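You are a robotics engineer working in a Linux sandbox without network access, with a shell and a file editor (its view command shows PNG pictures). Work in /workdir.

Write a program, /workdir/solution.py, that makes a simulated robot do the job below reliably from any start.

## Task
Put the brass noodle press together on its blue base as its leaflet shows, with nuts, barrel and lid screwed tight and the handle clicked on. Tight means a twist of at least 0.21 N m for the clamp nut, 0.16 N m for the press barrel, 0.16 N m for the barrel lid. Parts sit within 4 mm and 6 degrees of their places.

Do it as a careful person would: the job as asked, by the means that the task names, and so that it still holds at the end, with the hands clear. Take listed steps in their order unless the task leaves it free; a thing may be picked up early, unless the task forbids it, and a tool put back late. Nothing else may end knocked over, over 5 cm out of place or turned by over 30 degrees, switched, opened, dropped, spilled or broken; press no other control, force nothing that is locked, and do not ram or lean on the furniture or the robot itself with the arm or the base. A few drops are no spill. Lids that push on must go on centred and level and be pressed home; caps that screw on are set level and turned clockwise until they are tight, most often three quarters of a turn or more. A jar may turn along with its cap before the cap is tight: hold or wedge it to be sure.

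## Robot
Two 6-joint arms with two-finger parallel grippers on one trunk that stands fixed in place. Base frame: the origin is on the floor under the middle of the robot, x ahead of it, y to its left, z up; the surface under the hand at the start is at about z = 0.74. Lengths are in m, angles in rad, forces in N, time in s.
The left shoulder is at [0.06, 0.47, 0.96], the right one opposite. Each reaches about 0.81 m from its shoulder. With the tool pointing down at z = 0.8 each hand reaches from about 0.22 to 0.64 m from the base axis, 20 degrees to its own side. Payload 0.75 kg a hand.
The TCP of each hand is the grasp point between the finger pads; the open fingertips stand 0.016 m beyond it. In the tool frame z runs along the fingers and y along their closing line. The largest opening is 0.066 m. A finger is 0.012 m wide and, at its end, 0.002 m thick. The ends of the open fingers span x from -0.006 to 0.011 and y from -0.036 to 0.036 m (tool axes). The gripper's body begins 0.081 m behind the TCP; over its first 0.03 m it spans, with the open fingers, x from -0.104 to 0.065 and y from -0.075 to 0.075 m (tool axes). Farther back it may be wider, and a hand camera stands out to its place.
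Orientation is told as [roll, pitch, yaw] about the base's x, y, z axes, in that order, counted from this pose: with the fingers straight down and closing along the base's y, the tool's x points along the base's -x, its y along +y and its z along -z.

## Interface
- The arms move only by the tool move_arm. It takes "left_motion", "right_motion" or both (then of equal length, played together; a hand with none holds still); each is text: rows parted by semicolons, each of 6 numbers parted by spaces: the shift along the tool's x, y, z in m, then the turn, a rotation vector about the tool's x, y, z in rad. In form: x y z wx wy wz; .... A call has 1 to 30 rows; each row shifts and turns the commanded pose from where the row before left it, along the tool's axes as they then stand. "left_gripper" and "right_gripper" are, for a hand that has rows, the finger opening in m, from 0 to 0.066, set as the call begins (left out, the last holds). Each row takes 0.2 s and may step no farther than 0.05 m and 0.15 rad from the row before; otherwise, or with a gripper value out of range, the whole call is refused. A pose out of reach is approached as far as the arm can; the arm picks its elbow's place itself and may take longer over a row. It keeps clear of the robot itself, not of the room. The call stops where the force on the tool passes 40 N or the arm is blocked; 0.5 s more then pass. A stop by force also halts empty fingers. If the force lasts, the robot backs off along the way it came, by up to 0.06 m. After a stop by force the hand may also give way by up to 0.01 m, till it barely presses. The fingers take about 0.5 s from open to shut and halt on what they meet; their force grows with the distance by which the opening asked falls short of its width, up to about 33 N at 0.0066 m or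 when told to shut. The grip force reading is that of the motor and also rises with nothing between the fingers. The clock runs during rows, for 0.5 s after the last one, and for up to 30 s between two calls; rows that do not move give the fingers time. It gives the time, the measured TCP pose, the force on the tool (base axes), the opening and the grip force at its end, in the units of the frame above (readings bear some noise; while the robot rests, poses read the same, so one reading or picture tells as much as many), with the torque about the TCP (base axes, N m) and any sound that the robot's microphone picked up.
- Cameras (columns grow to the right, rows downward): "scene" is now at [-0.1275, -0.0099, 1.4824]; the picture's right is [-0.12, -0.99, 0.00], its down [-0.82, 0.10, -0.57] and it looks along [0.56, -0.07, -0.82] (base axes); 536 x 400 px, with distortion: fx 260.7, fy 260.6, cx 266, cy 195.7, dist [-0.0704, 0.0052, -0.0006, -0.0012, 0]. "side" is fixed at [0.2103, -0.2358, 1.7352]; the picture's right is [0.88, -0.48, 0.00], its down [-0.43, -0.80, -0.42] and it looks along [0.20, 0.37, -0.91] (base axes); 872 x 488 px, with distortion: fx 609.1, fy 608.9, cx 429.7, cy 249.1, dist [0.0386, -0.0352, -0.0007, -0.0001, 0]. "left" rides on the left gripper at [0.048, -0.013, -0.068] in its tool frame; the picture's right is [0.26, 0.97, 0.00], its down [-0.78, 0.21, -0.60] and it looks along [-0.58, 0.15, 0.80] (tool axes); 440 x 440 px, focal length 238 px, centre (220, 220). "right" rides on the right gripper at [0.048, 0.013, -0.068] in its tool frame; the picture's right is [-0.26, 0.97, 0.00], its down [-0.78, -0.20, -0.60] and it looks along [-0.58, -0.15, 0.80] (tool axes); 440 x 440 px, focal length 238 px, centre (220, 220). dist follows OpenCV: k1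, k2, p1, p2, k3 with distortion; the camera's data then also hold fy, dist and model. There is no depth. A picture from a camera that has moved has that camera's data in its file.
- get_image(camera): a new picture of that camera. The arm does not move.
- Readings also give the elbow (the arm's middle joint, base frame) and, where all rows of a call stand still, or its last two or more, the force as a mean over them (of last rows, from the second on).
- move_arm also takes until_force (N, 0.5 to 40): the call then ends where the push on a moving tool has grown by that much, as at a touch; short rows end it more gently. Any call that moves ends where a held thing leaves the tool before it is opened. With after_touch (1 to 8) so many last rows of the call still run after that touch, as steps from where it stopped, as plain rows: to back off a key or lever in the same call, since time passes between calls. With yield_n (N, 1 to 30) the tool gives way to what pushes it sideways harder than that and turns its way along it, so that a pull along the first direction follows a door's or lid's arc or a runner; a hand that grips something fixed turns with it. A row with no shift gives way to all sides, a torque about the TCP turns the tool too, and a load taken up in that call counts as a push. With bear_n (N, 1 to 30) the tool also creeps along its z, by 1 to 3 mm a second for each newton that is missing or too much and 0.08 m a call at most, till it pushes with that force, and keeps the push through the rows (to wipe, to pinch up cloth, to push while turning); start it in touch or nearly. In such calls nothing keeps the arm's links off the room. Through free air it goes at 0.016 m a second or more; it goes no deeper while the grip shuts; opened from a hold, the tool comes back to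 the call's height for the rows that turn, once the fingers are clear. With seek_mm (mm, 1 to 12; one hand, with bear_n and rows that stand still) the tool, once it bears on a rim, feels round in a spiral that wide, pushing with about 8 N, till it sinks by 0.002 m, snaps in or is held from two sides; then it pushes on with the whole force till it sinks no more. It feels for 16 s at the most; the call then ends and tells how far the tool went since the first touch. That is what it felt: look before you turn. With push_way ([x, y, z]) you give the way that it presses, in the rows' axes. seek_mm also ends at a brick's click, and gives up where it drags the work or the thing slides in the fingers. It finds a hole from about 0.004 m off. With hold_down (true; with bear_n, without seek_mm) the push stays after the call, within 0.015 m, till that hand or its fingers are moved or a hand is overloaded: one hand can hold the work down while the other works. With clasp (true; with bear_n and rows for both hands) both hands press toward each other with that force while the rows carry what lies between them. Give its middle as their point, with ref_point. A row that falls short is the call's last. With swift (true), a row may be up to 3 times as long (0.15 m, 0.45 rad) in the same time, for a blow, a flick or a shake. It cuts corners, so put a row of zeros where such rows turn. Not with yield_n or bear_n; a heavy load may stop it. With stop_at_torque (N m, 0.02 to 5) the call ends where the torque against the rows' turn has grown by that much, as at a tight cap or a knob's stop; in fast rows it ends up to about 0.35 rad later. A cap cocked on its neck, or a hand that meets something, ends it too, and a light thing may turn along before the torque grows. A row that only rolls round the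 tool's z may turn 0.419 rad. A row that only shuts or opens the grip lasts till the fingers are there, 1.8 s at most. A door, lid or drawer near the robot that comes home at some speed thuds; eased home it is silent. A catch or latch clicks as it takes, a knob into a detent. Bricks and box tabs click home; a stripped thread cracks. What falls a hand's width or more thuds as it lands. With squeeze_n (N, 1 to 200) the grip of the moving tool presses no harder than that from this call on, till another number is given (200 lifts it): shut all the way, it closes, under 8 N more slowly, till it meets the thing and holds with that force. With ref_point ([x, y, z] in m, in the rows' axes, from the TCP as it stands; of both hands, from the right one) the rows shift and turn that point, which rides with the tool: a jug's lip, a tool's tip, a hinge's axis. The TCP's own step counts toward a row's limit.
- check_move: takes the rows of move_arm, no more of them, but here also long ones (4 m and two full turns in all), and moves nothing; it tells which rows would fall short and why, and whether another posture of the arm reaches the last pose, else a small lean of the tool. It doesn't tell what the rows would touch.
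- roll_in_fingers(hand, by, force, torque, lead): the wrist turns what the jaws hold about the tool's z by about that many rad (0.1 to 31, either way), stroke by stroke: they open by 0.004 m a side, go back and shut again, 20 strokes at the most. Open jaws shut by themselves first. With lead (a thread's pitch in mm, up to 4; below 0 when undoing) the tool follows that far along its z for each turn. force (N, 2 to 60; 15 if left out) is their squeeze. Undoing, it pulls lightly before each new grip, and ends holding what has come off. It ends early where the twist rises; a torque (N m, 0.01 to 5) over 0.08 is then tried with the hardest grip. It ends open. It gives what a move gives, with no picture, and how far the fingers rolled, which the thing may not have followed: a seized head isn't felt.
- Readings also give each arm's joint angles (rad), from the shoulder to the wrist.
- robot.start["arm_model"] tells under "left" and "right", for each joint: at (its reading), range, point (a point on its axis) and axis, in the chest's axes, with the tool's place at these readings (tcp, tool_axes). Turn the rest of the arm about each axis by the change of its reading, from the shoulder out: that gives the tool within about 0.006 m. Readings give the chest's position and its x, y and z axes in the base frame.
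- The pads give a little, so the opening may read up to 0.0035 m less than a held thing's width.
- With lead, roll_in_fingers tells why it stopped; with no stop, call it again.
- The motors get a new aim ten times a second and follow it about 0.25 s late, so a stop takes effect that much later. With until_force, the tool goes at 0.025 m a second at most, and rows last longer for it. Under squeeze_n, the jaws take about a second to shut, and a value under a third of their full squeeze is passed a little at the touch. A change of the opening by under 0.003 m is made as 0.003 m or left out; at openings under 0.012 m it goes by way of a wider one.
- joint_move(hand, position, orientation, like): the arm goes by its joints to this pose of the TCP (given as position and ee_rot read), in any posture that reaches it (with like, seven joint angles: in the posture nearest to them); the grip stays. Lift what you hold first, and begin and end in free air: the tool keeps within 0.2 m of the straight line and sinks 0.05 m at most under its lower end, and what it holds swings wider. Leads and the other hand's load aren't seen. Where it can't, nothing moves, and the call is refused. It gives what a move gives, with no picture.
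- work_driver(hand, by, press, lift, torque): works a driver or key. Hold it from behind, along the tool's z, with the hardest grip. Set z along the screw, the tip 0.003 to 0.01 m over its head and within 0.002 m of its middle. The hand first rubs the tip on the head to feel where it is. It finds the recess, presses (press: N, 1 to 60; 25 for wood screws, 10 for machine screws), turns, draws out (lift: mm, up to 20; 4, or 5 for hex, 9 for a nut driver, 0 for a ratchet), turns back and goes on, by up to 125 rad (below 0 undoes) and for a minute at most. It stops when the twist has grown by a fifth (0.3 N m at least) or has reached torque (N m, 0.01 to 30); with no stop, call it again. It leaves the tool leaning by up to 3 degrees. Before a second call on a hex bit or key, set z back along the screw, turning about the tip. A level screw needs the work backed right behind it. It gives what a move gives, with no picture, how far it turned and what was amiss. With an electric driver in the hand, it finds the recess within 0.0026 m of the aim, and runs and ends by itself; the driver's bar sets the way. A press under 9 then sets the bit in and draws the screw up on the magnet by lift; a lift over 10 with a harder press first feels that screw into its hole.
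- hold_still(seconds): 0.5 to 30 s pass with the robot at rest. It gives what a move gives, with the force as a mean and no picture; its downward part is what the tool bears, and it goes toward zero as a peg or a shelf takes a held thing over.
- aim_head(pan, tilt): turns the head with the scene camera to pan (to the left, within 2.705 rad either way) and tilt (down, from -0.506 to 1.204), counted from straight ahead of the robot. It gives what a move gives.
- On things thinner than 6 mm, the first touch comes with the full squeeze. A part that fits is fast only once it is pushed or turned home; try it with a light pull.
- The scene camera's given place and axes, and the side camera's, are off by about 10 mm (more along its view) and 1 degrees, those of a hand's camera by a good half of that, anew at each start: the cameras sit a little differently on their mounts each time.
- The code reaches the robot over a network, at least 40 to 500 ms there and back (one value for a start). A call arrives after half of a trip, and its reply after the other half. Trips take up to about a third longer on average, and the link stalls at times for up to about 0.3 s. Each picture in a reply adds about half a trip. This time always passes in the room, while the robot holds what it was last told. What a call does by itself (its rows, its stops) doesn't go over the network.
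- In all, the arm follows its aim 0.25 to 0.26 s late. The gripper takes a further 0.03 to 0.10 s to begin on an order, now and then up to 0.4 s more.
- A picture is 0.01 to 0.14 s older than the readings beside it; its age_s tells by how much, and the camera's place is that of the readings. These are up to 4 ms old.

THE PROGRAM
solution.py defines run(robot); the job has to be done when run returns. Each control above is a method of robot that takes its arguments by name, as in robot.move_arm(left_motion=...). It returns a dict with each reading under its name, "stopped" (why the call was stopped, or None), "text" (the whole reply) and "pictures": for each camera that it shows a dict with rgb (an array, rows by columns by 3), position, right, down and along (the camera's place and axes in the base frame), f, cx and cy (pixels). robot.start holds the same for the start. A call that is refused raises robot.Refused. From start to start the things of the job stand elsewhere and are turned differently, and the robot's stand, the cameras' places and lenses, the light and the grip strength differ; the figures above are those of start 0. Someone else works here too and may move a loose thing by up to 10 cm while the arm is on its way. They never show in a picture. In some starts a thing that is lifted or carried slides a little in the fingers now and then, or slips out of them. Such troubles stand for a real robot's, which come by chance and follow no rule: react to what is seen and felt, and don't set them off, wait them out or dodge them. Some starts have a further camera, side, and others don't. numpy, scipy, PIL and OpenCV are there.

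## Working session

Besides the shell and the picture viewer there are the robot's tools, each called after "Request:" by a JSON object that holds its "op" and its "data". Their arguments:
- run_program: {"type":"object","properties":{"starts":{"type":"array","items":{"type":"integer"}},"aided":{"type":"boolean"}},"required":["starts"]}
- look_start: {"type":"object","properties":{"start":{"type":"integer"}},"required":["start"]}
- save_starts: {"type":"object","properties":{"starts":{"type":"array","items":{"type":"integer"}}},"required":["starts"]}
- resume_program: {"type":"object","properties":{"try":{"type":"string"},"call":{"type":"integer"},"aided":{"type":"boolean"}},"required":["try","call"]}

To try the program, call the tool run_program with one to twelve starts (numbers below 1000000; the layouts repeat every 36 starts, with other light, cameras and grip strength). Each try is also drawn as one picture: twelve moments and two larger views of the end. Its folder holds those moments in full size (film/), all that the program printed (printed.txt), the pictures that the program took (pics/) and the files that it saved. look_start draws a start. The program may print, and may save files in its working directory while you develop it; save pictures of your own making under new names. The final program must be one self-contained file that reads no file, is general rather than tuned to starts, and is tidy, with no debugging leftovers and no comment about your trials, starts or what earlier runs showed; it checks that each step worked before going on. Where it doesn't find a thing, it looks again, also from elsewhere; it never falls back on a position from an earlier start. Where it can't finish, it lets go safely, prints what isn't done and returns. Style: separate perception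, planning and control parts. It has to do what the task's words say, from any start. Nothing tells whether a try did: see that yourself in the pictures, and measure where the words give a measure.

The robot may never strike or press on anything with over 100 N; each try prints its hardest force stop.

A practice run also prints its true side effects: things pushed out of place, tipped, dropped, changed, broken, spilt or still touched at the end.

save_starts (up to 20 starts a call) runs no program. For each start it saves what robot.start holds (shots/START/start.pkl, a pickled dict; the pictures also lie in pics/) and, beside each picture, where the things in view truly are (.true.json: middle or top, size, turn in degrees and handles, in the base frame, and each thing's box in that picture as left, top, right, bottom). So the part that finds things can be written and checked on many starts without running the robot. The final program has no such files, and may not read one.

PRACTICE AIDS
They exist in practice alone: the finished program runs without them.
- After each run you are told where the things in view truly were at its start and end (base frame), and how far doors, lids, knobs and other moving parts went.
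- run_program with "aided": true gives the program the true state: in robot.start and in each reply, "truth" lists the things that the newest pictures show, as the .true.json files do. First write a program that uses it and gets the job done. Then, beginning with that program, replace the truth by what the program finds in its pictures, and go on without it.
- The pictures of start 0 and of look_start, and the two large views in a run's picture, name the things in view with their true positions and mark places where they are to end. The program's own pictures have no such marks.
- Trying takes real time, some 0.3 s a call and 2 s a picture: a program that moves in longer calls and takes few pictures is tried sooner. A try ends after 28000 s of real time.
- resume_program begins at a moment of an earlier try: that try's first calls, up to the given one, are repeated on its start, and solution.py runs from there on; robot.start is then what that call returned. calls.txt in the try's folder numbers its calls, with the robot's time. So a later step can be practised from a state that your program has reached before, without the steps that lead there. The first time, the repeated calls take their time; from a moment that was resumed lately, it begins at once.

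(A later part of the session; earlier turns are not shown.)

```bash
cd /workdir && cat src/c_vision.py
```

```text
# ======================================================================================
# Perception: pictures, and an estimate of where hands and things truly are
# ======================================================================================

EDGE_LEVEL = 0.035
OPPONENT_COLOURS = np.array([[0.33, 0.34, 0.33], [0.8, -0.8, 0], [0.4, 0.4, -0.8]], np.float32)


def sample(image, uv, method=cv2.INTER_LINEAR):
    """Image values at pixel positions of any array shape."""
    flat = np.asarray(uv, np.float32).reshape(-1, 2)
    grid = np.zeros((-(-max(len(flat), 1) // 1024) * 1024, 2), np.float32)
    grid[:len(flat)] = flat
    values = cv2.remap(image, grid.reshape(-1, 1024, 2), None, method)
    return values.reshape(len(grid), -1)[:len(flat)].reshape(uv.shape[:-1] + image.shape[2:])


def edge_tensor(rgb):
    """Per pixel, the products xx, 2xy, yy of colour gradients relative to the brightness."""
    smooth = cv2.GaussianBlur(rgb.astype(np.float32), (0, 0), 0.7)
    level = cv2.GaussianBlur(smooth.mean(2), (0, 0), 3)[..., None] + 25
    colours = smooth @ OPPONENT_COLOURS.T
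    gx, gy = cv2.Scharr(colours, -1, 1, 0) / 32 / level, cv2.Scharr(colours, -1, 0, 1) / 32 / level
    return np.dstack([(gx * gx).sum(2), 2 * (gx * gy).sum(2), (gy * gy).sum(2)])


def across(tensor, normal):
    """Squared edge strength across the given normals."""
    nx, ny = normal[..., 0], normal[..., 1]
    return np.maximum(tensor[..., 0] * nx * nx + tensor[..., 1] * nx * ny + tensor[..., 2] * ny * ny, 0)


class View:
    """One picture with its camera."""

    def __init__(self, picture):
        self.rgb = np.asarray(picture["rgb"])
        self.camera = pose(orthonormal(np.c_[picture["right"], picture["down"], picture["along"]]), picture["position"])
        self.focal = picture["f"]
        self.centre = np.array([picture["cx"], picture["cy"]]) - 0.5
        self.distortion = picture.get("dist")
        self.tensor = edge_tensor(self.rgb)
        self.soft_tensor = cv2.GaussianBlur(self.tensor, (0, 0), 0.9)
        self.usable = np.zeros(self.rgb.shape[:2], np.uint8)
        self.usable[3:-3, 3:-3] = 1
        self.hand = self.joints = None

    def pixels(self, local):
        ray = local[..., :2] / np.maximum(local[..., 2:], 1e-3)
        if self.distortion is not None:
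            r2 = np.minimum((ray * ray).sum(-1, keepdims=True), 3.0)
            ray = ray * (1 + self.distortion[0] * r2 + self.distortion[1] * r2 * r2)
        return np.clip(ray * self.focal + self.centre, -9999, 9999)

    def project(self, points):
        return self.pixels(apply(inverse(self.camera), points))

    def sees(self, uv):
        return sample(self.usable, uv, cv2.INTER_NEAREST) > 0

    def trace(self, points, tangents):
        """Pixels, normals and lengths of edge samples given in the camera's axes."""
        uv = self.pixels(points)
        along = (self.pixels(points + tangents * 0.05) - uv) * 20
        return uv, unit(along[..., ::-1] * (-1, 1)), np.linalg.norm(along, axis=-1)

    def mask(self, points):
        """Leaves out the part of the picture that a convex body covers."""
        local = apply(inverse(self.camera), points)
        local = local[local[:, 2] > 3 * MM]
        if len(local) > 2:
            hull = cv2.convexHull(np.round(self.pixels(local)).astype(np.int32))
            cv2.fillConvexPoly(self.usable, hull, 0)
            cv2.polylines(self.usable, [hull], True, 0, 7)

    def match(self, uv, normals, spread):
        """For each edge sample, the offset to the likeliest edge in the picture and its weight."""
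        offsets = np.linspace(-1, 1, 21 if spread < 1.6 else 41) * max(2.5, 2.5 * spread)
        tensor = sample(self.tensor, uv[:, None] + normals[:, None] * offsets[:, None], cv2.INTER_CUBIC)
        power = across(tensor, normals[:, None])
        level = np.sqrt(power)
        left, middle, right = level[:, :-2], level[:, 1:-1], level[:, 2:]
        odds = ((middle >= left) & (middle > right)) * middle ** 2 / (middle ** 2 + EDGE_LEVEL ** 2)
        odds = odds * np.exp(-0.5 * (offsets[1:-1] / spread) ** 2)
        best = (np.arange(len(uv)), odds.argmax(1))
        fine = (left - right)[best] / (2 * (left - 2 * middle + right)[best] - 1e-9)
        offset = offsets[1:-1][best[1]] + np.clip(fine, -0.5, 0.5) * (offsets[1] - offsets[0])
        return offset, odds[best] ** 2 / (odds.sum(1) + 0.1)

    def support(self, edges, shifts):
        """How well the picture bears out edges at each of many shifts: the sum and its greatest possible value."""
        back = inverse(self.camera)
        local = moved_edges(back, edges)
        _, normals, lengths = self.trace(local[:, :3], local[:, 3:6])
        uv = self.pixels(local[None, :, :3] + (shifts @ back[:3, :3].T)[:, None])
        tensor = sample(self.soft_tensor, uv)
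        power = across(tensor, normals)
        power = np.maximum(power - 1.5 * (tensor[..., 0] + tensor[..., 2] - power), 0)
        weights = self.sees(uv) * (np.minimum(lengths, 6) * edges[:, 6])
        return (weights * power / (power + EDGE_LEVEL ** 2)).sum(1), weights.sum(1)


def finger_cutout(views):
    """A picture that is light wherever any view shows something lighter or more colourful than the fingers."""
    light = np.max([2.0 * view.rgb.max(2) - view.rgb.min(2) for view in views], 0).astype(np.float32)
    light = cv2.GaussianBlur(light, (0, 0), 0.8) / np.median(light[:len(light) // 4])
    return np.dstack([np.interp(light, (0.45, 0.75), (40, 220)).astype(np.float32)] * 3)


class Thing:
    """A thing's pose, kept relative to the table, a hand or another thing."""

    def __init__(self, name, block):
        self.name, self.kind, self.block = name, name.split()[0], block
        self.shape = SHAPES[self.kind]
        self.parent, self.local = None, None
        self.match = self.seen = 0.0
        self.missed = False

    @property
    def known(self):
        return self.local is not None and (self.parent is None or self.parent.known)

    @property
    def held(self):
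        return isinstance(self.parent, HandModel)

    def pose(self, change=None):
        local = self.local if change is None else nudged(self.local, change[self.block])
        return local if self.parent is None else self.parent.pose(change) @ local

    def unknowns(self):
        own = list(range(self.block.start, self.block.stop))
        return own + (self.parent.unknowns() if self.parent else [])

    @property
    def place(self):
        return self.pose()[:3, 3]


class HandModel:
    """How a hand and its camera truly lie, given what the motors read.

    Its values: joint offsets (6), give of shoulder and elbow under the arm's weight (2), pose of the
    arm's foot (6), what these leave unexplained near the present posture (6), the camera's mount (6).
    """
    known = True
    LOCAL = slice(14, 20)
    LOCAL_SPREAD = np.r_[[0.25 * DEG] * 3, [1.2 * MM] * 3]
    SPREAD = np.r_[np.array([0.5, 0.8, 0.8, 1.5, 1.8, 3.5]) * DEG, 0.012, 0.02, 0.4 * DEG, 0.4 * DEG, 1e-5,
                   6 * MM, 4 * MM, 5 * MM, LOCAL_SPREAD, [0.5 * DEG] * 3, [7 * MM] * 3]

    def __init__(self, hand, start, block):
        self.name, self.block = hand, block
        self.values = np.zeros(len(self.SPREAD))
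        self.joints = self.seen_at = joints_for(hand, read_pose(start, hand))
        self.opening = start[hand + "_width"]
        self.given_mount = inverse(read_pose(start, hand)) @ View(start["pictures"][hand]).camera

    def _values(self, change):
        return self.values if change is None else self.values + change[self.block]

    def true_pose(self, joints, change=None):
        v = self._values(change)
        q = joints + v[:6]
        q[1:3] += v[6:8] * gravity_levers(joints)
        foot = SHOULDER[self.name]
        T = pose(rot(v[8:11]), foot + v[11:14]) @ shifted(forward(self.name, q), -foot)
        return nudged(T, v[self.LOCAL])

    def joints_to_reach(self, T, rounds=3):
        aim = T
        for _ in range(rounds):
            aim = nudged(aim, twist_between(self.true_pose(joints_for(self.name, aim)), T))
        return joints_for(self.name, aim)

    def pose(self, change=None):
        return self.true_pose(self.joints, change)

    def mount(self, change=None):
        return nudged(self.given_mount, self._values(change)[20:])

    def camera(self, change=None):
        return self.pose(change) @ self.mount(change)

    def unknowns(self):
        return list(range(self.block.start, self.block.stop))


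def on_table_spread(shift, turn=0.0, rise=0.0):
    return np.maximum([0, 0, turn, shift, shift, rise], 1e-4)


class World:
    """One Kalman filter over both hand models and the poses of all things, fed by edges in pictures."""

    def __init__(self, start, names):
        size = len(HandModel.SPREAD)
        self.hands = {h: HandModel(h, start, slice(i * size, (i + 1) * size)) for i, h in enumerate(HANDS)}
        self.things = {n: Thing(n, slice(2 * size + 6 * i, 2 * size + 6 * i + 6))
                       for i, n in enumerate(names)}
        self.cov = np.diag(np.r_[HandModel.SPREAD, HandModel.SPREAD, np.zeros(6 * len(names))] ** 2)
        self.table = None

    def __getitem__(self, name):
        return self.things[name]

    def known(self):
        return [t for t in self.things.values() if t.known]

    def put(self, thing, T, spread, parent=None):
        """Starts a thing's estimate anew at world pose T; `spread` is in its parent's axes."""
        thing.parent, thing.missed = parent, False
        thing.local = T.copy() if parent is None else inverse(parent.pose()) @ T
        self.cov[thing.block, :] = self.cov[:, thing.block] = 0
        self.loosen(thing, spread)

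    def loosen(self, thing, spread):
        self.cov[thing.block, thing.block] += np.diag(np.asarray(spread) ** 2)

    def jacobian(self, function, unknowns):
        base, J = function(None), np.zeros((6, len(self.cov)))
        for i in set(unknowns):
            change = np.zeros(len(self.cov))
            change[i] = 1e-4
            J[:, i] = twist_between(base, function(change)) / 1e-4
        return J

    def _age(self, hand):
        """What was learnt near the last posture fades as the arm moves on."""
        keep = np.exp(-0.01 - (norm((hand.joints - hand.seen_at) * (1, 1, 1, 1, 1, 0.4)) / 0.8))
        local = slice(hand.block.start + hand.LOCAL.start, hand.block.start + hand.LOCAL.stop)
        hand.values[hand.LOCAL] *= keep
        self.cov[local, :] *= keep
        self.cov[:, local] *= keep
        self.cov[local, local] += np.diag((1 - keep ** 2) * hand.LOCAL_SPREAD ** 2)
        hand.seen_at = hand.joints

    def _solve(self, info, pull, change):
        gain = np.linalg.solve(np.eye(len(info)) + self.cov @ info, self.cov)
        return gain @ (pull + info @ change), (gain + gain.T) / 2

    def _accept(self, change, cov):
        for hand in self.hands.values():
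            hand.values = hand.values + change[hand.block]
        for thing in self.known():
            thing.local = nudged(thing.local, change[thing.block])
        self.cov = cov

    def view_from(self, hand, picture):
        self._age(hand)
        view = View(picture)
        view.camera, view.hand, view.joints = hand.camera(), hand, hand.joints
        for side in (-1, 1):
            view.mask(apply(hand.pose(), finger_points(hand.opening, side)))
        return view

    def shift_hand(self, view, by):
        """Takes it that the hand of a view lies elsewhere, by about so much."""
        shift = np.array(view.hand.unknowns()[view.hand.LOCAL][3:])
        view.hand.values[shift - view.hand.block.start] += by
        self.cov[shift, shift] += (norm(by) / 2) ** 2
        view.camera = view.hand.camera()

    def refit(self, views, things):
        """Fits things and cameras to earlier pictures once more."""
        for view in views:
            now, view.hand.joints = view.hand.joints, view.joints
            self._age(view.hand)
            self.update(view, things)
            view.hand.joints = now

    def hidden(self, view, points, skip=None, change=None):
        """Which points lie behind known things."""
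        hidden = np.zeros(len(points), bool)
        for other in self.known():
            if other is not skip and len(points):
                back = inverse(other.pose(change))
                eye, there = apply(back, view.camera[:3, 3]), apply(back, points)
                off_ray = np.linalg.norm(np.cross(unit(there - eye), eye), axis=1)
                if off_ray.min() < np.hypot(other.shape.radius, other.shape.height):
                    hidden |= other.shape.hides(there, eye)
        return hidden

    def visible_edges(self, view, shape, T, skip=None, change=None):
        """The edges of a shape at pose T that neither it nor other known things hide, in world axes."""
        eye = apply(inverse(T), view.camera[:3, 3])
        edges = shape.edges(eye)
        edges = moved_edges(T, edges[~shape.hides(edges[:, :3], eye)])
        return edges[~self.hidden(view, edges[:, :3], skip, change)]

    @staticmethod
    def _edge_equations(view, edges, origin, spread):
        """Normal equations for the twist of edges about `origin`, their match and their length in view."""
        back = inverse(view.camera)
        local = moved_edges(back, edges)
        uv, normals, lengths = view.trace(local[:, :3], local[:, 3:6])
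        keep = view.sees(uv) & (local[:, 2] > 0.02)
        if keep.sum() < 6:
            return np.zeros((6, 6)), np.zeros(6), 0.0, 0.0
        local, edges, uv, normals = local[keep], edges[keep], uv[keep], normals[keep]
        offset, match = view.match(uv, normals, spread)
        slope = np.c_[normals, -(normals * local[:, :2]).sum(1) / local[:, 2]] * view.focal / local[:, 2:3]
        slope = slope @ back[:3, :3]
        J = np.c_[np.cross(edges[:, :3] - origin, slope), slope]
        share = np.minimum(lengths[keep], 6) * edges[:, 6]
        weights = match * share / 4 / spread ** 2
        return J.T @ (J * weights[:, None]), J.T @ (weights * offset), match @ share / share.sum(), share.sum()

    def _fit(self, view, things, change, spreads):
        hand = view.hand
        camera_twist = self.jacobian(hand.camera, hand.unknowns())
        twists = {}
        for thing in things:
            lever = np.eye(6)
            lever[3:, :3] = np.cross(thing.place - hand.camera()[:3, 3], np.eye(3))
            twists[thing] = self.jacobian(thing.pose, thing.unknowns()) - lever @ camera_twist
        for spread in spreads:
            view.camera = hand.camera(change)
            info, pull = np.zeros_like(self.cov), np.zeros(len(self.cov))
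            for thing in things:
                T = thing.pose(change)
                edges = self.visible_edges(view, thing.shape, T, thing, change)
                H, b, thing.match, thing.seen = self._edge_equations(view, edges, T[:3, 3], spread)
                info += twists[thing].T @ H @ twists[thing]
                pull += twists[thing].T @ b
            change, cov = self._solve(info, pull, change)
        return change, cov

    def update(self, view, things, guesses=(), spread=3.0, least=0.3):
        """Fits things to a picture, starting from `guesses` (thing, pose); returns those that matched."""
        start = np.zeros(len(self.cov))
        for thing, T in guesses:
            parent = np.eye(4) if thing.parent is None else thing.parent.pose(start)
            start[thing.block] = twist_between(thing.local, inverse(parent) @ T)
        spreads = np.r_[np.geomspace(spread, 1.0, 3 + int(2 * spread)), 1.0]
        things = list(things)
        while things:
            change, cov = self._fit(view, things, start, spreads)
            good = [t for t in things if t.match > least and t.seen > 25]
            if all(t in good or t.seen == 0 for t in things):
                self._accept(change, cov)
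                things = good
                break
            things = good
        view.camera = view.hand.camera()
        return things

    def calibrate_mount(self, hand, pictures):
        """Finds where the camera sits on its hand from the outline of the open fingers; returns the match."""
        edges, views = finger_edges(hand.opening), [View(picture) for picture in pictures]
        cutout = View(pictures[0] | {"rgb": finger_cutout(views)})
        local = moved_edges(inverse(hand.mount()), edges)
        uv, normals, _ = cutout.trace(local[:, :3], local[:, 3:6])
        middles = np.repeat([half.mean(0) for half in np.split(uv, 2)], len(uv) // 2, 0)
        normals *= np.sign(((uv - middles) * normals).sum(1))[:, None]
        steps = np.arange(-20, 21) * MM
        shifts = np.stack(np.meshgrid(steps, steps, 1.5 * steps[::2]), -1).reshape(-1, 3)
        uv = cutout.pixels(local[None, :, :3] - shifts[:, None])
        outside, inside = (sample(cutout.rgb[..., 0], np.clip(uv + side * normals, 0, len(cutout.rgb) - 1))
                           for side in (4, -4))
        change = np.zeros(len(self.cov))
        change[hand.block][23:] = hand.mount()[:3, :3] @ shifts[(outside - inside).sum(1).argmax()]
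        twist = -self.jacobian(hand.mount, hand.unknowns())
        for spread in (4, 3, 2, 1.5, 1, 1, 1):
            equations = []
            for view in views if spread == 1 else [cutout]:
                view.camera = hand.mount(change)
                equations.append(self._edge_equations(view, edges, view.camera[:3, 3], spread))
            H, b, match, _ = (np.mean(terms, 0) for terms in zip(*equations))
            change, cov = self._solve(4 * twist.T @ H @ twist, 4 * twist.T @ b, change)
        self._accept(change, cov)
        return match

    def search(self, views, shape, T, reach, turn=0.0, skip=None, frame=None):
        """The score and pose that fit best near T, shifted in the xy plane of `frame` and turned about its z."""
        frame = pose(p=shape.middle(T)) if frame is None else frame
        step = max(1.6 * min(norm(v.camera[:3, 3] - frame[:3, 3]) / v.focal for v in views), reach / 32)
        steps = np.arange(-int(reach / step) - 1, int(reach / step) + 2) * step
        shifts = np.stack(np.meshgrid(steps, steps, [0.0]), -1).reshape(-1, 3) @ frame[:3, :3].T
        count = min(int(turn * max(shape.radius, shape.height / 2) / step / 1.3), 12)
        best = (-1.0, T)
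        for angle in np.linspace(-turn, turn, 2 * count + 1) if count else [0.0]:
            turned = spun(frame, angle) @ inverse(frame) @ T
            found, possible = 0.0, 0.0
            for view in views:
                edges = self.visible_edges(view, shape, turned, skip)
                if len(edges):
                    stride = 1 + len(edges) // 150
                    a, b = view.support(edges[::stride], shifts)
                    found, possible = found + a * stride, possible + b * stride
            score = found / (possible + np.max(possible) * 0.1 + 20)
            if np.max(score) > best[0]:
                best = (float(np.max(score)), shifted(turned, shifts[np.argmax(score)]))
        return best
```

```bash
cd /workdir && cat src/c_w_find.py; cat exp/full.py; cat tools/build.sh; cat tools/ed.py
```

```text
# ======================================================================================
# Perception: finding things whose place is not known
# ======================================================================================

PARTS = ("base", "dish", "bridge", "nut 1", "nut 2", "die", "barrel", "plunger", "lid", "handle")
LOOK_ALIKES = ("spreader", "cap", "knob")
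BYSTANDERS = ("leaflet", "stand") + LOOK_ALIKES
IN_HAND_SPREAD = np.r_[1.5 * DEG, 2.5 * DEG, 1.5 * DEG, 1.2 * MM, 0.5 * MM, 1.2 * MM]
SEATED_SPREAD = np.r_[[1.5 * DEG] * 3, [1.2 * MM] * 3]
LYING = {"barrel": pose(rot_y(96 * DEG), (0, 0, 31.6 * MM)), "plunger": pose(rot_y(96 * DEG), (0, 0, 18.5 * MM))}


def has_tint(rgb, tint):
    """Which colours are of a tint; glare passes for brass too."""
    red, green, blue = np.moveaxis(np.log(rgb.astype(float) + 6), -1, 0)
    warm, yellow, glare = red - green, green - blue, rgb[..., 1] > 243
    return {"grey": (np.abs(warm) < 0.12) & (np.abs(yellow) < 0.15),
            "brass": (yellow > 0.11) & (yellow > 1.85 * warm) | glare,
            "wood": (warm > 0.08) & (yellow > warm * 0.8) & (yellow < 0.45),
            "blue": (warm < -0.06) & (yellow < -0.05),
            "cool": (warm < 0.05) & (yellow < 0.03),
            "red": (warm > 0.3) & (yellow < 0.2)}[tint]


def blue_plate(view):
    """The pose of the patch of blue on the table that is as large as the press's base, or None."""
    step = 3 * MM
    grid = np.stack(np.meshgrid(np.arange(0.15, 0.85, step), np.arange(-0.55, 0.55, step), [TABLE + 0.015]), -1)[:, :, 0]
    uv = view.project(grid)
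    blue = (has_tint(sample(view.rgb, uv), "blue") & view.sees(uv)).astype(np.uint8)
    blue = cv2.morphologyEx(cv2.morphologyEx(blue, cv2.MORPH_CLOSE, np.ones((5, 5))), cv2.MORPH_OPEN, np.ones((3, 3)))
    count, labels, stats, _ = cv2.connectedComponentsWithStats(blue)
    misfit = np.abs(np.log(stats[1:, cv2.CC_STAT_AREA] * step ** 2 / (0.2 * 0.123)))
    if count < 2 or misfit.min() > 0.6:
        return None
    (x, y), (a, b), angle = cv2.minAreaRect((grid[labels == 1 + misfit.argmin()][:, :2] / MM).astype(np.float32))
    return pose(rot_z((angle + (90 if a < b else 0)) * DEG), (x * MM, y * MM, TABLE))


class Sweep:
    """The level edges that several views show, laid onto a grid over the table."""
    STEP = 2 * MM

    def __init__(self, views, low, high):
        self.views, self.levels = views, {}
        axes = [np.arange(a, b, self.STEP) for a, b in zip(low, high)]
        self.grid = np.stack(np.meshgrid(*axes, [TABLE], indexing="ij"), -1)[:, :, 0].astype(np.float32)

    def level(self, height):
        """Per cell at this height, edge strength as a complex number whose angle is twice the edge's."""
        if height not in self.levels:
            total, weights = np.zeros(self.grid.shape[:2], np.complex64), np.full(self.grid.shape[:2], 0.5)
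            for view in self.views:
                uv = view.project(self.grid + UP * height)
                near = view.sees(uv) & (np.linalg.norm(self.grid - view.camera[:3, 3], axis=-1) < 0.55)
                (ux, vx), (uy, vy) = (np.gradient(uv, axis=i)[near].T for i in (0, 1))
                a, b, c = sample(view.soft_tensor, uv[near]).T
                xx, yy = a * ux * ux + b * ux * vx + c * vx * vx, a * uy * uy + b * uy * vy + c * vy * vy
                xy = 2 * a * ux * uy + b * (ux * vy + uy * vx) + 2 * c * vx * vy
                weight = np.minimum(np.abs(ux * vy - uy * vx), 5)
                total[near] += weight * (yy - xx - 1j * xy) / (xx + yy + 1e-12) * (a + c) / (a + c + EDGE_LEVEL ** 2)
                weights[near] += weight
            self.levels[height] = total / weights
        return self.levels[height]

    def scores(self, shape, T):
        """For each cell, how well the level edges of a shape at T, shifted there, are borne out."""
        eye = apply(inverse(T), shape.middle(T) + 0.5 * UP)
        edges = shape.edges(eye)
        edges = moved_edges(T, edges[~shape.hides(edges[:, :3], eye)])
        edges = edges[np.abs(unit(edges[:, 3:6])[:, 2]) < 0.4]
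        edges = edges[::1 + len(edges) // 70]
        tangents = edges[:, 3] + 1j * edges[:, 4]
        shares = edges[:, 6] * np.abs(tangents)
        factors = np.complex64(shares / shares.sum() * np.exp(-2j * np.angle(tangents)))
        score = np.zeros(self.grid.shape[:2], np.complex64)
        for factor, point in zip(factors, edges[:, :3]):
            cell = np.round(point[:2] / self.STEP).astype(int)
            here, there = (tuple(slice(max(0, d), max(0, n + min(0, d))) for d, n in zip(sign * cell, score.shape))
                           for sign in (-1, 1))
            score[here] += factor * self.level(round(point[2] / (3 * MM)) * 3 * MM)[there]
        return score.real

    def candidates(self, shape, rest, yaws, count):
        """The likeliest poses of a shape that rests on the table as given, turned by any of `yaws`."""
        poses = [pose(rot_z(yaw)) @ rest for yaw in yaws]
        best, which = np.full(self.grid.shape[:2], -1.0), np.zeros(self.grid.shape[:2], int)
        for i, T in enumerate(poses):
            score = self.scores(shape, T)
            which[score > best] = i
            best = np.maximum(best, score)
        peaks = np.argwhere((best == cv2.dilate(best, np.ones((13, 13)))) & (best > 0.12))
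        peaks = peaks[np.argsort(-best[tuple(peaks.T)])[:count]]
        return [shifted(poses[which[i, j]], self.grid[i, j]) for i, j in peaks]


def resting_ways(kind):
    """The ways in which a thing may rest on the table: its pose there and the turns to try."""
    shape = SHAPES[kind]
    if kind == "leaflet":
        return [(np.eye(4), np.arange(-120, -59, 1.5) * DEG)]
    ways = [(np.eye(4), np.arange(0, shape.period, 5 * MM / shape.radius) if shape.period else [0.0])]
    if kind in LYING:
        ways.append((LYING[kind], np.arange(0, 360, 5) * DEG))
    return ways


class Finder:
    """Finds things in views, and follows the parts from picture to picture."""

    def __init__(self, world):
        self.world = world

    def parts(self):
        return [t for t in self.world.known() if t.name in PARTS]

    def colours(self, view, shape, T, skip):
        """The colours at the visible points of a shape's patch."""
        points = apply(T, shape.patch[~shape.hides(shape.patch, apply(inverse(T), view.camera[:3, 3]))])
        uv = view.project(points[~self.world.hidden(view, points, skip)])
        return sample(view.rgb, uv[view.sees(uv)])

    def tint_share(self, views, shape, T, skip):
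        counts = [(has_tint(c, shape.tint).sum(), len(c)) for c in (self.colours(v, shape, T, skip) for v in views)]
        right, seen = np.array([1 / norm(v.camera[:3, 3] - T[:3, 3]) ** 2 for v in views]) @ counts
        return right / (seen + 1e-6)

    def is_free(self, shape, T):
        """Whether a shape at T keeps out of all known things."""
        def pierces(a, A, b, B):
            points = apply(inverse(B) @ A, np.vstack([a.fixed_edges[:, :3], a.patch, a.filling]))
            return np.min([s.distance(points) for s in b.solids]) < -0.9 * MM
        return not any(pierces(shape, T, t.shape, t.pose()) or pierces(t.shape, t.pose(), shape, T)
                       for t in self.world.known())

    @staticmethod
    def best_views(views, shape, T, count=6):
        def worth(view):
            local = shape.outline(inverse(view.camera) @ T)
            return (view.sees(view.pixels(local)) / (local * local).sum(1)).mean()
        return [v for v in sorted(views, key=worth, reverse=True)[:count] if worth(v) > 0]

    def rate(self, views, shape, T, reach, skip=None):
        """Refines a likely pose; returns its score, from edges and tint, and the better pose."""
        views = self.best_views(views, shape, T)
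        if not views:
            return 0.0, T
        turn = min(reach, 0.012) / max(shape.radius, shape.height) if shape.period or not is_upright(T) else 0.0
        score, T = self.world.search(views, shape, T, reach, turn, skip)
        return score * min(1.0, self.tint_share(views, shape, T, skip) / 0.7), T

    def offers(self, sweep, kind, shape, level=0.0):
        """Likely poses of a thing that stands `level` over the table, with their scores."""
        for rest, yaws in resting_ways(kind):
            for T in sweep.candidates(shape, raised(rest, level), yaws, 5 if len(yaws) > 1 else 12):
                if kind == "base" or self.is_free(shape, T):
                    yield self.rate(sweep.views, shape, T, 0.03 if kind == "leaflet" else 5 * MM)

    def find(self, things, views, low, high, least, level=0.0):
        """Gives places to the unknown things that the views show in a box, standing `level` over the table."""
        things = [t for t in things if not t.known]
        sweep = Sweep(views, low, high)
        offers = [(score, T, kind) for kind in sorted({t.kind for t in things})
                  for score, T in self.offers(sweep, kind, SHAPES[kind], level)]
        for score, T, kind in sorted(offers, key=lambda offer: 0.12 * (offer[2] in BYSTANDERS) - offer[0]):
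            thing = next((t for t in things if t.kind == kind and not t.known), None)
            if thing and score > least and self.is_free(thing.shape, T):
                self.world.put(thing, T, on_table_spread(2.5 * MM, 2 * DEG, 2 * MM if level else 0))

    def find_on_table(self, things, views, low, high):
        """Takes the plain things first, and the faint ones once these have set the cameras right."""
        alike = [t for t in map(self.world.things.get, LOOK_ALIKES)
                 if not t.known or np.all((t.place[:2] > low) & (t.place[:2] < high))]
        for least in (0.6, 0.45):
            for thing in alike:
                thing.local = None
            self.find(things + alike, views, low, high, least)
            self.world.refit(views, [t for t in self.parts() if not t.missed])

    def find_press(self, views):
        """Finds the base anew, with what is built on it, near where it was."""
        base = self.world["base"]
        last, on_it = base.pose(), [t for t in self.parts() if t.parent is base]
        base.local = None
        sweep = Sweep(views, last[:2, 3] - 0.24, last[:2, 3] + 0.24)
        press = base.shape.joined([(t.shape, t.local) for t in on_it])
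        score, T = max([self.rate(views, press, last, 0.012), *self.offers(sweep, "base", press)], key=lambda offer: offer[0])
        base.local = last
        if score > 0.4:
            self.world.put(base, spun(T, np.pi * (T[:3, 0] @ last[:3, 0] < 0)), on_table_spread(2.5 * MM, 2 * DEG))
            self.world.refit(views, [t for t in self.parts() if not t.missed])

    def outline_table(self, views, low, high):
        """Notes how far the table reaches: over the wood that the views agree on, and under all things."""
        grid = Sweep(views, low, high).grid[::3, ::3]
        votes = np.zeros((2,) + grid.shape[:2])
        for view in views:
            uv = view.project(grid)
            seen = view.sees(uv) & (np.linalg.norm(grid - view.camera[:3, 3], axis=-1) < 0.55)
            votes += seen & has_tint(sample(view.rgb, uv), "wood"), seen
        wood = cv2.morphologyEx(np.uint8(votes[0] >= np.maximum(2, 0.8 * votes[1])), cv2.MORPH_OPEN, np.ones((5, 5)))
        feet = np.vstack([t.shape.outline(t.pose()) for t in self.parts()])
        self.world.table = cv2.convexHull(np.float32(np.vstack([grid[wood > 0], feet])[:, :2]))

    def align(self, view, thing, reach, turn):
        """Fits a camera whose pose may be far off to one thing; tells whether that worked."""
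        _, T = self.world.search([view], thing.shape, thing.pose(), reach, turn, thing)
        return bool(self.world.update(view, [thing], [(thing, T)], 4 + 40 * reach, least=0.45))

    def _guess_in_hand(self, view, thing):
        """Where a held thing lies if it has slid or swung between the pads, else None."""
        frame = view.hand.pose() @ pose(rot_x(np.pi / 2), PINCH)
        near, _ = self.world.search([view], thing.shape, thing.pose(), 1.5 * MM, 2 * DEG, thing, frame)
        far, T = self.world.search([view], thing.shape, thing.pose(), 0.013 + 0.12 * thing.shape.height, 20 * DEG, thing, frame)
        return T if far > max(1.35 * near, 0.4) else None

    def _catch_camera(self, view, things):
        """Shifts a hand's estimate if its picture shows all that stands still displaced alike."""
        edges = np.vstack([np.zeros((0, 7))] + [self.world.visible_edges(view, t.shape, t.pose(), t) for t in things])
        edges = edges[view.sees(view.project(edges[:, :3]))]
        if len(edges) < 30:
            return
        step = 2 * np.percentile(np.linalg.norm(edges[:, :3] - view.camera[:3, 3], axis=1), 25) / view.focal
        edges = edges[::1 + len(edges) // 200]

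        def best(count):
            steps = np.arange(-count, count + 1) * step
            shifts = np.stack(np.meshgrid(steps, steps, steps[count % 3::3]), -1).reshape(-1, 3) @ view.camera[:3, :3].T
            found, possible = view.support(edges, shifts)
            score = found / (0.5 * (possible + possible.max()) + 20)
            return score.max(), shifts[score.argmax()]

        near, _ = best(1)
        if near < 0.45:
            far, shift = best(min(int(0.009 / step) + 1, 16))
            if far > max(0.45, 1.3 * near):
                self.world.shift_hand(view, -shift)

    def follow(self, view):
        """Updates the parts from a picture, and marks those that aren't where they were."""
        world, parts, base = self.world, self.parts(), self.world["base"]
        world.loosen(base, on_table_spread(0.15 * MM, 0.05 * DEG))
        for thing in parts:
            if thing.parent is view.hand:
                world.loosen(thing, IN_HAND_SPREAD / 2)
                T = self._guess_in_hand(view, thing)
                if T is not None:
                    world.put(thing, T, IN_HAND_SPREAD * 1.5, view.hand)
        gone = [t for t in parts if t.missed or self.is_absent(view, t)]
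        self._catch_camera(view, [t for t in parts if t not in gone and not t.held])
        matched = world.update(view, [t for t in parts if t not in gone])

        def unseen(things, length):
            near = [t for t in things if norm(t.place - view.camera[:3, 3]) < 0.3]
            return sum(t.seen for t in near) > length and not any(t in matched for t in things)

        base.missed |= base in gone or unseen([base] + [t for t in parts if t.parent is base], 500)
        for thing in parts:
            if thing.parent is None and thing is not base and (thing in gone or unseen([thing], 150)):
                thing.missed = not self.confirm(view, thing, thing.pose(), on_table_spread(2 * MM, 2 * DEG))

    def is_absent(self, view, thing):
        """Whether the bare table shows where a thing is thought to be."""
        colours = self.colours(view, thing.shape, thing.pose(), thing)
        return (len(colours) > 12 and norm(thing.place - view.camera[:3, 3]) < 0.35
                and has_tint(colours, thing.shape.tint).mean() < 0.15 and has_tint(colours, "wood").mean() > 0.5)

    def confirm(self, view, thing, T, spread, parent=None, reach=0.012):
        """Looks for a thing close to T; if it is there, its estimate starts anew from the picture."""
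        turn = reach / max(thing.shape.radius, thing.shape.height) if thing.shape.period or not is_upright(T) else 0.0
        score, T = self.world.search([view], thing.shape, T, reach, turn, thing)
        tints = has_tint(self.colours(view, thing.shape, T, thing), thing.shape.tint)
        if score < 0.4 or len(tints) > 8 and tints.mean() < 0.4:
            return False
        self.world.put(thing, T, spread, parent)
        self.world.update(view, [t for t in self.parts() if not t.missed], spread=2.0)
        return thing.match > 0.3

    def find_seated(self, views, part, upright, leaning):
        """Looks for a part on the press, near the best of some poses; leaning ones must fit clearly better."""
        views = self.best_views(views, part.shape, upright[0])

        def best(poses):
            offers = [self.world.search(views, part.shape, T, 4 * MM, 0, part) for T in poses]
            return max(offers, key=lambda offer: offer[0])

        if not views:
            return False
        score, T = best(upright)
        if score < 0.55:
            score, T = max((1.2 * score, T), best(leaning), key=lambda offer: offer[0])
        return any(self.confirm(view, part, T, SEATED_SPREAD, self.world["base"], 4 * MM) for view in views)
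REPLAY = ()
def trace(job, r):
    W = job.world; depth = [0]
    def brief(x):
        if isinstance(x, (Thing, Arm, HandModel)): return x.name
        if isinstance(x, Move): return 'move(%s %s c%.1f tilt%.0f%s)' % (x.start.thing.name, x.hand.name, x.cost, angle_between(x.start.stance(x.hand, x.grasp).tool[:3, 2], -UP) / DEG, '' if not x.goal else ' ->seat' if x.goal.seat else ' ->%s %s' % (x.goal.T[:2, 3].round(3), 'up' if is_upright(x.goal.T) else 'lying'))
        if isinstance(x, float): return '%.4g' % x
        return ''
    def state(arm, part=None):
        h = arm.name; t = job.fitter.held_by(arm) or part; s = 'w%.1f F%s M%.2f' % (arm.opening / MM, np.round(r.last[h + '_contact_force']).astype(int), r.last[h + '_torque'][2])
        if t and t.known and W['base'].known:
            T = inverse(W['base'].pose()) @ t.pose(); s += ' %s%s lean%s' % (t.name, (T[:3, 3] / MM).round(1), (T[:2, 2] / DEG).round(1))
        return s
    def wrap_(obj, name):
        f = getattr(obj, name)
        def g(*a, **k):
            arm = next((x for x in a if isinstance(x, Arm)), None); part = next((x for x in a if isinstance(x, Thing)), None)
            log('%d t%.0f' % (r.n, r.last['time_s']), ' ' * depth[0] + name, *filter(None, map(brief, a)), state(arm, part) if arm and name in ('_wiggle', 'let_go') else ''); depth[0] += 1; t0 = _time.process_time()
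            try: out = f(*a, **k)
            except Trouble as e: log('%d' % r.n, ' ' * depth[0], 'TROUBLE in', name, e, state(arm, part) if arm else ''); raise
            finally: depth[0] -= 1
            if name == '_turn': log('      turned %.0f' % (len(out[0]) * TURN_STEP / DEG), 'RESISTED' * bool(out[1]))
            elif arm and name in ('insert', '_pass_gate', '_wiggle', 'inspect', 'click_home', 'put_down'): log('      after', name, state(arm, part))
            elif name == 'check_seat': log('      seat', state(job.fitter.arms['left'], part).split('M')[-1], '%.2f' % part.match)
            if name in ('survey', 'find_missing') and _time.process_time() - t0 > .5: log('      things', '; '.join('%s %s%s' % (t.name, t.shape.middle(t.pose()).round(3), '' if is_upright(t.pose()) else 'L') for t in W.known()), 'cpu %.0f' % (_time.process_time() - t0))
            return out
        setattr(obj, name, g)
    for n in ('survey', 'find_missing', 'fit', 'find_on_press', 'clear_hands'): wrap_(job, n)
    for n in ('pick', 'put_down', 'insert', '_pass_gate', '_wiggle', '_turn', 'screw_home', '_back_off', 'check_seat', 'click_home', 'inspect', 'let_go', 'approach'): wrap_(job.fitter, n)
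    sh = W.shift_hand
    def sh2(view, by): log('          SHIFT HAND', (by / MM).round(1)); sh(view, by)
    W.shift_hand = sh2
    follow = job.finder.follow
    def f2(view):
        c0 = view.camera.copy(); before = {t: t.local.copy() for t in job.finder.parts()}; follow(view); d = twist_between(c0, view.camera); s = ''
        for t, L in before.items():
            e = twist_between(L, t.local)
            if t.seen > 40 or t.missed or t.held: s += ' %s%s%.2f' % (t.name[:2] + t.name[3:][-1:] * (t.kind == 'nut'), '!MISSED' if t.missed else '*' if t.held else ':', t.match) + ('(%.1fmm %.1fdeg)' % (norm(e[3:]) / MM, norm(e[:3]) / DEG) if norm(e[3:]) > 1.5 * MM or norm(e[:3]) > 2 * DEG else '')
        log('%d        look %s %.1fdeg %.1fmm%s' % (r.n, view.hand.name[0], norm(d[:3]) / DEG, norm(d[3:]) / MM, s))
        if OVERLAY: cv2.imwrite(OVERLAY + 'ov%04d.jpg' % r.n, overlay(W, view))
    job.finder.follow = f2
OVERLAY = './'
def run(robot):
    global LOG
    LOG = open('dev.txt', 'w'); r = DevRobot(robot, *REPLAY); job = Job(r); trace(job, r); job.run(); log('END', r.n, r.last['time_s'], 'cpu', _time.process_time())
#!/bin/bash
# usage: build.sh [experiment file]  -> solution.py with dev harness ; build.sh final -> clean
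cd /workdir
if [ "$1" = final ]; then cat src/*.py > solution.py; else cat src/*.py tools/dev.py $@ > solution.py; fi
python3 -c "import ast;ast.parse(open('solution.py').read())"
def sub(f,a,b,n=1):
    f=f if '/' in f else 'src/'+f
    s=open(f).read(); assert s.count(a)>=1,(f,a); assert n!=1 or s.count(a)==1,(f,a,s.count(a)); open(f,'w').write(s.replace(a,b))
def between(f,a,b,new):
    """replaces from the start of a up to the start of b"""
    f=f if '/' in f else 'src/'+f
    s=open(f).read(); assert s.count(a)==1,(f,a,s.count(a)); i=s.index(a); j=len(s) if b is None else s.index(b,i+1); open(f,'w').write(s[:i]+new+s[j:])
```

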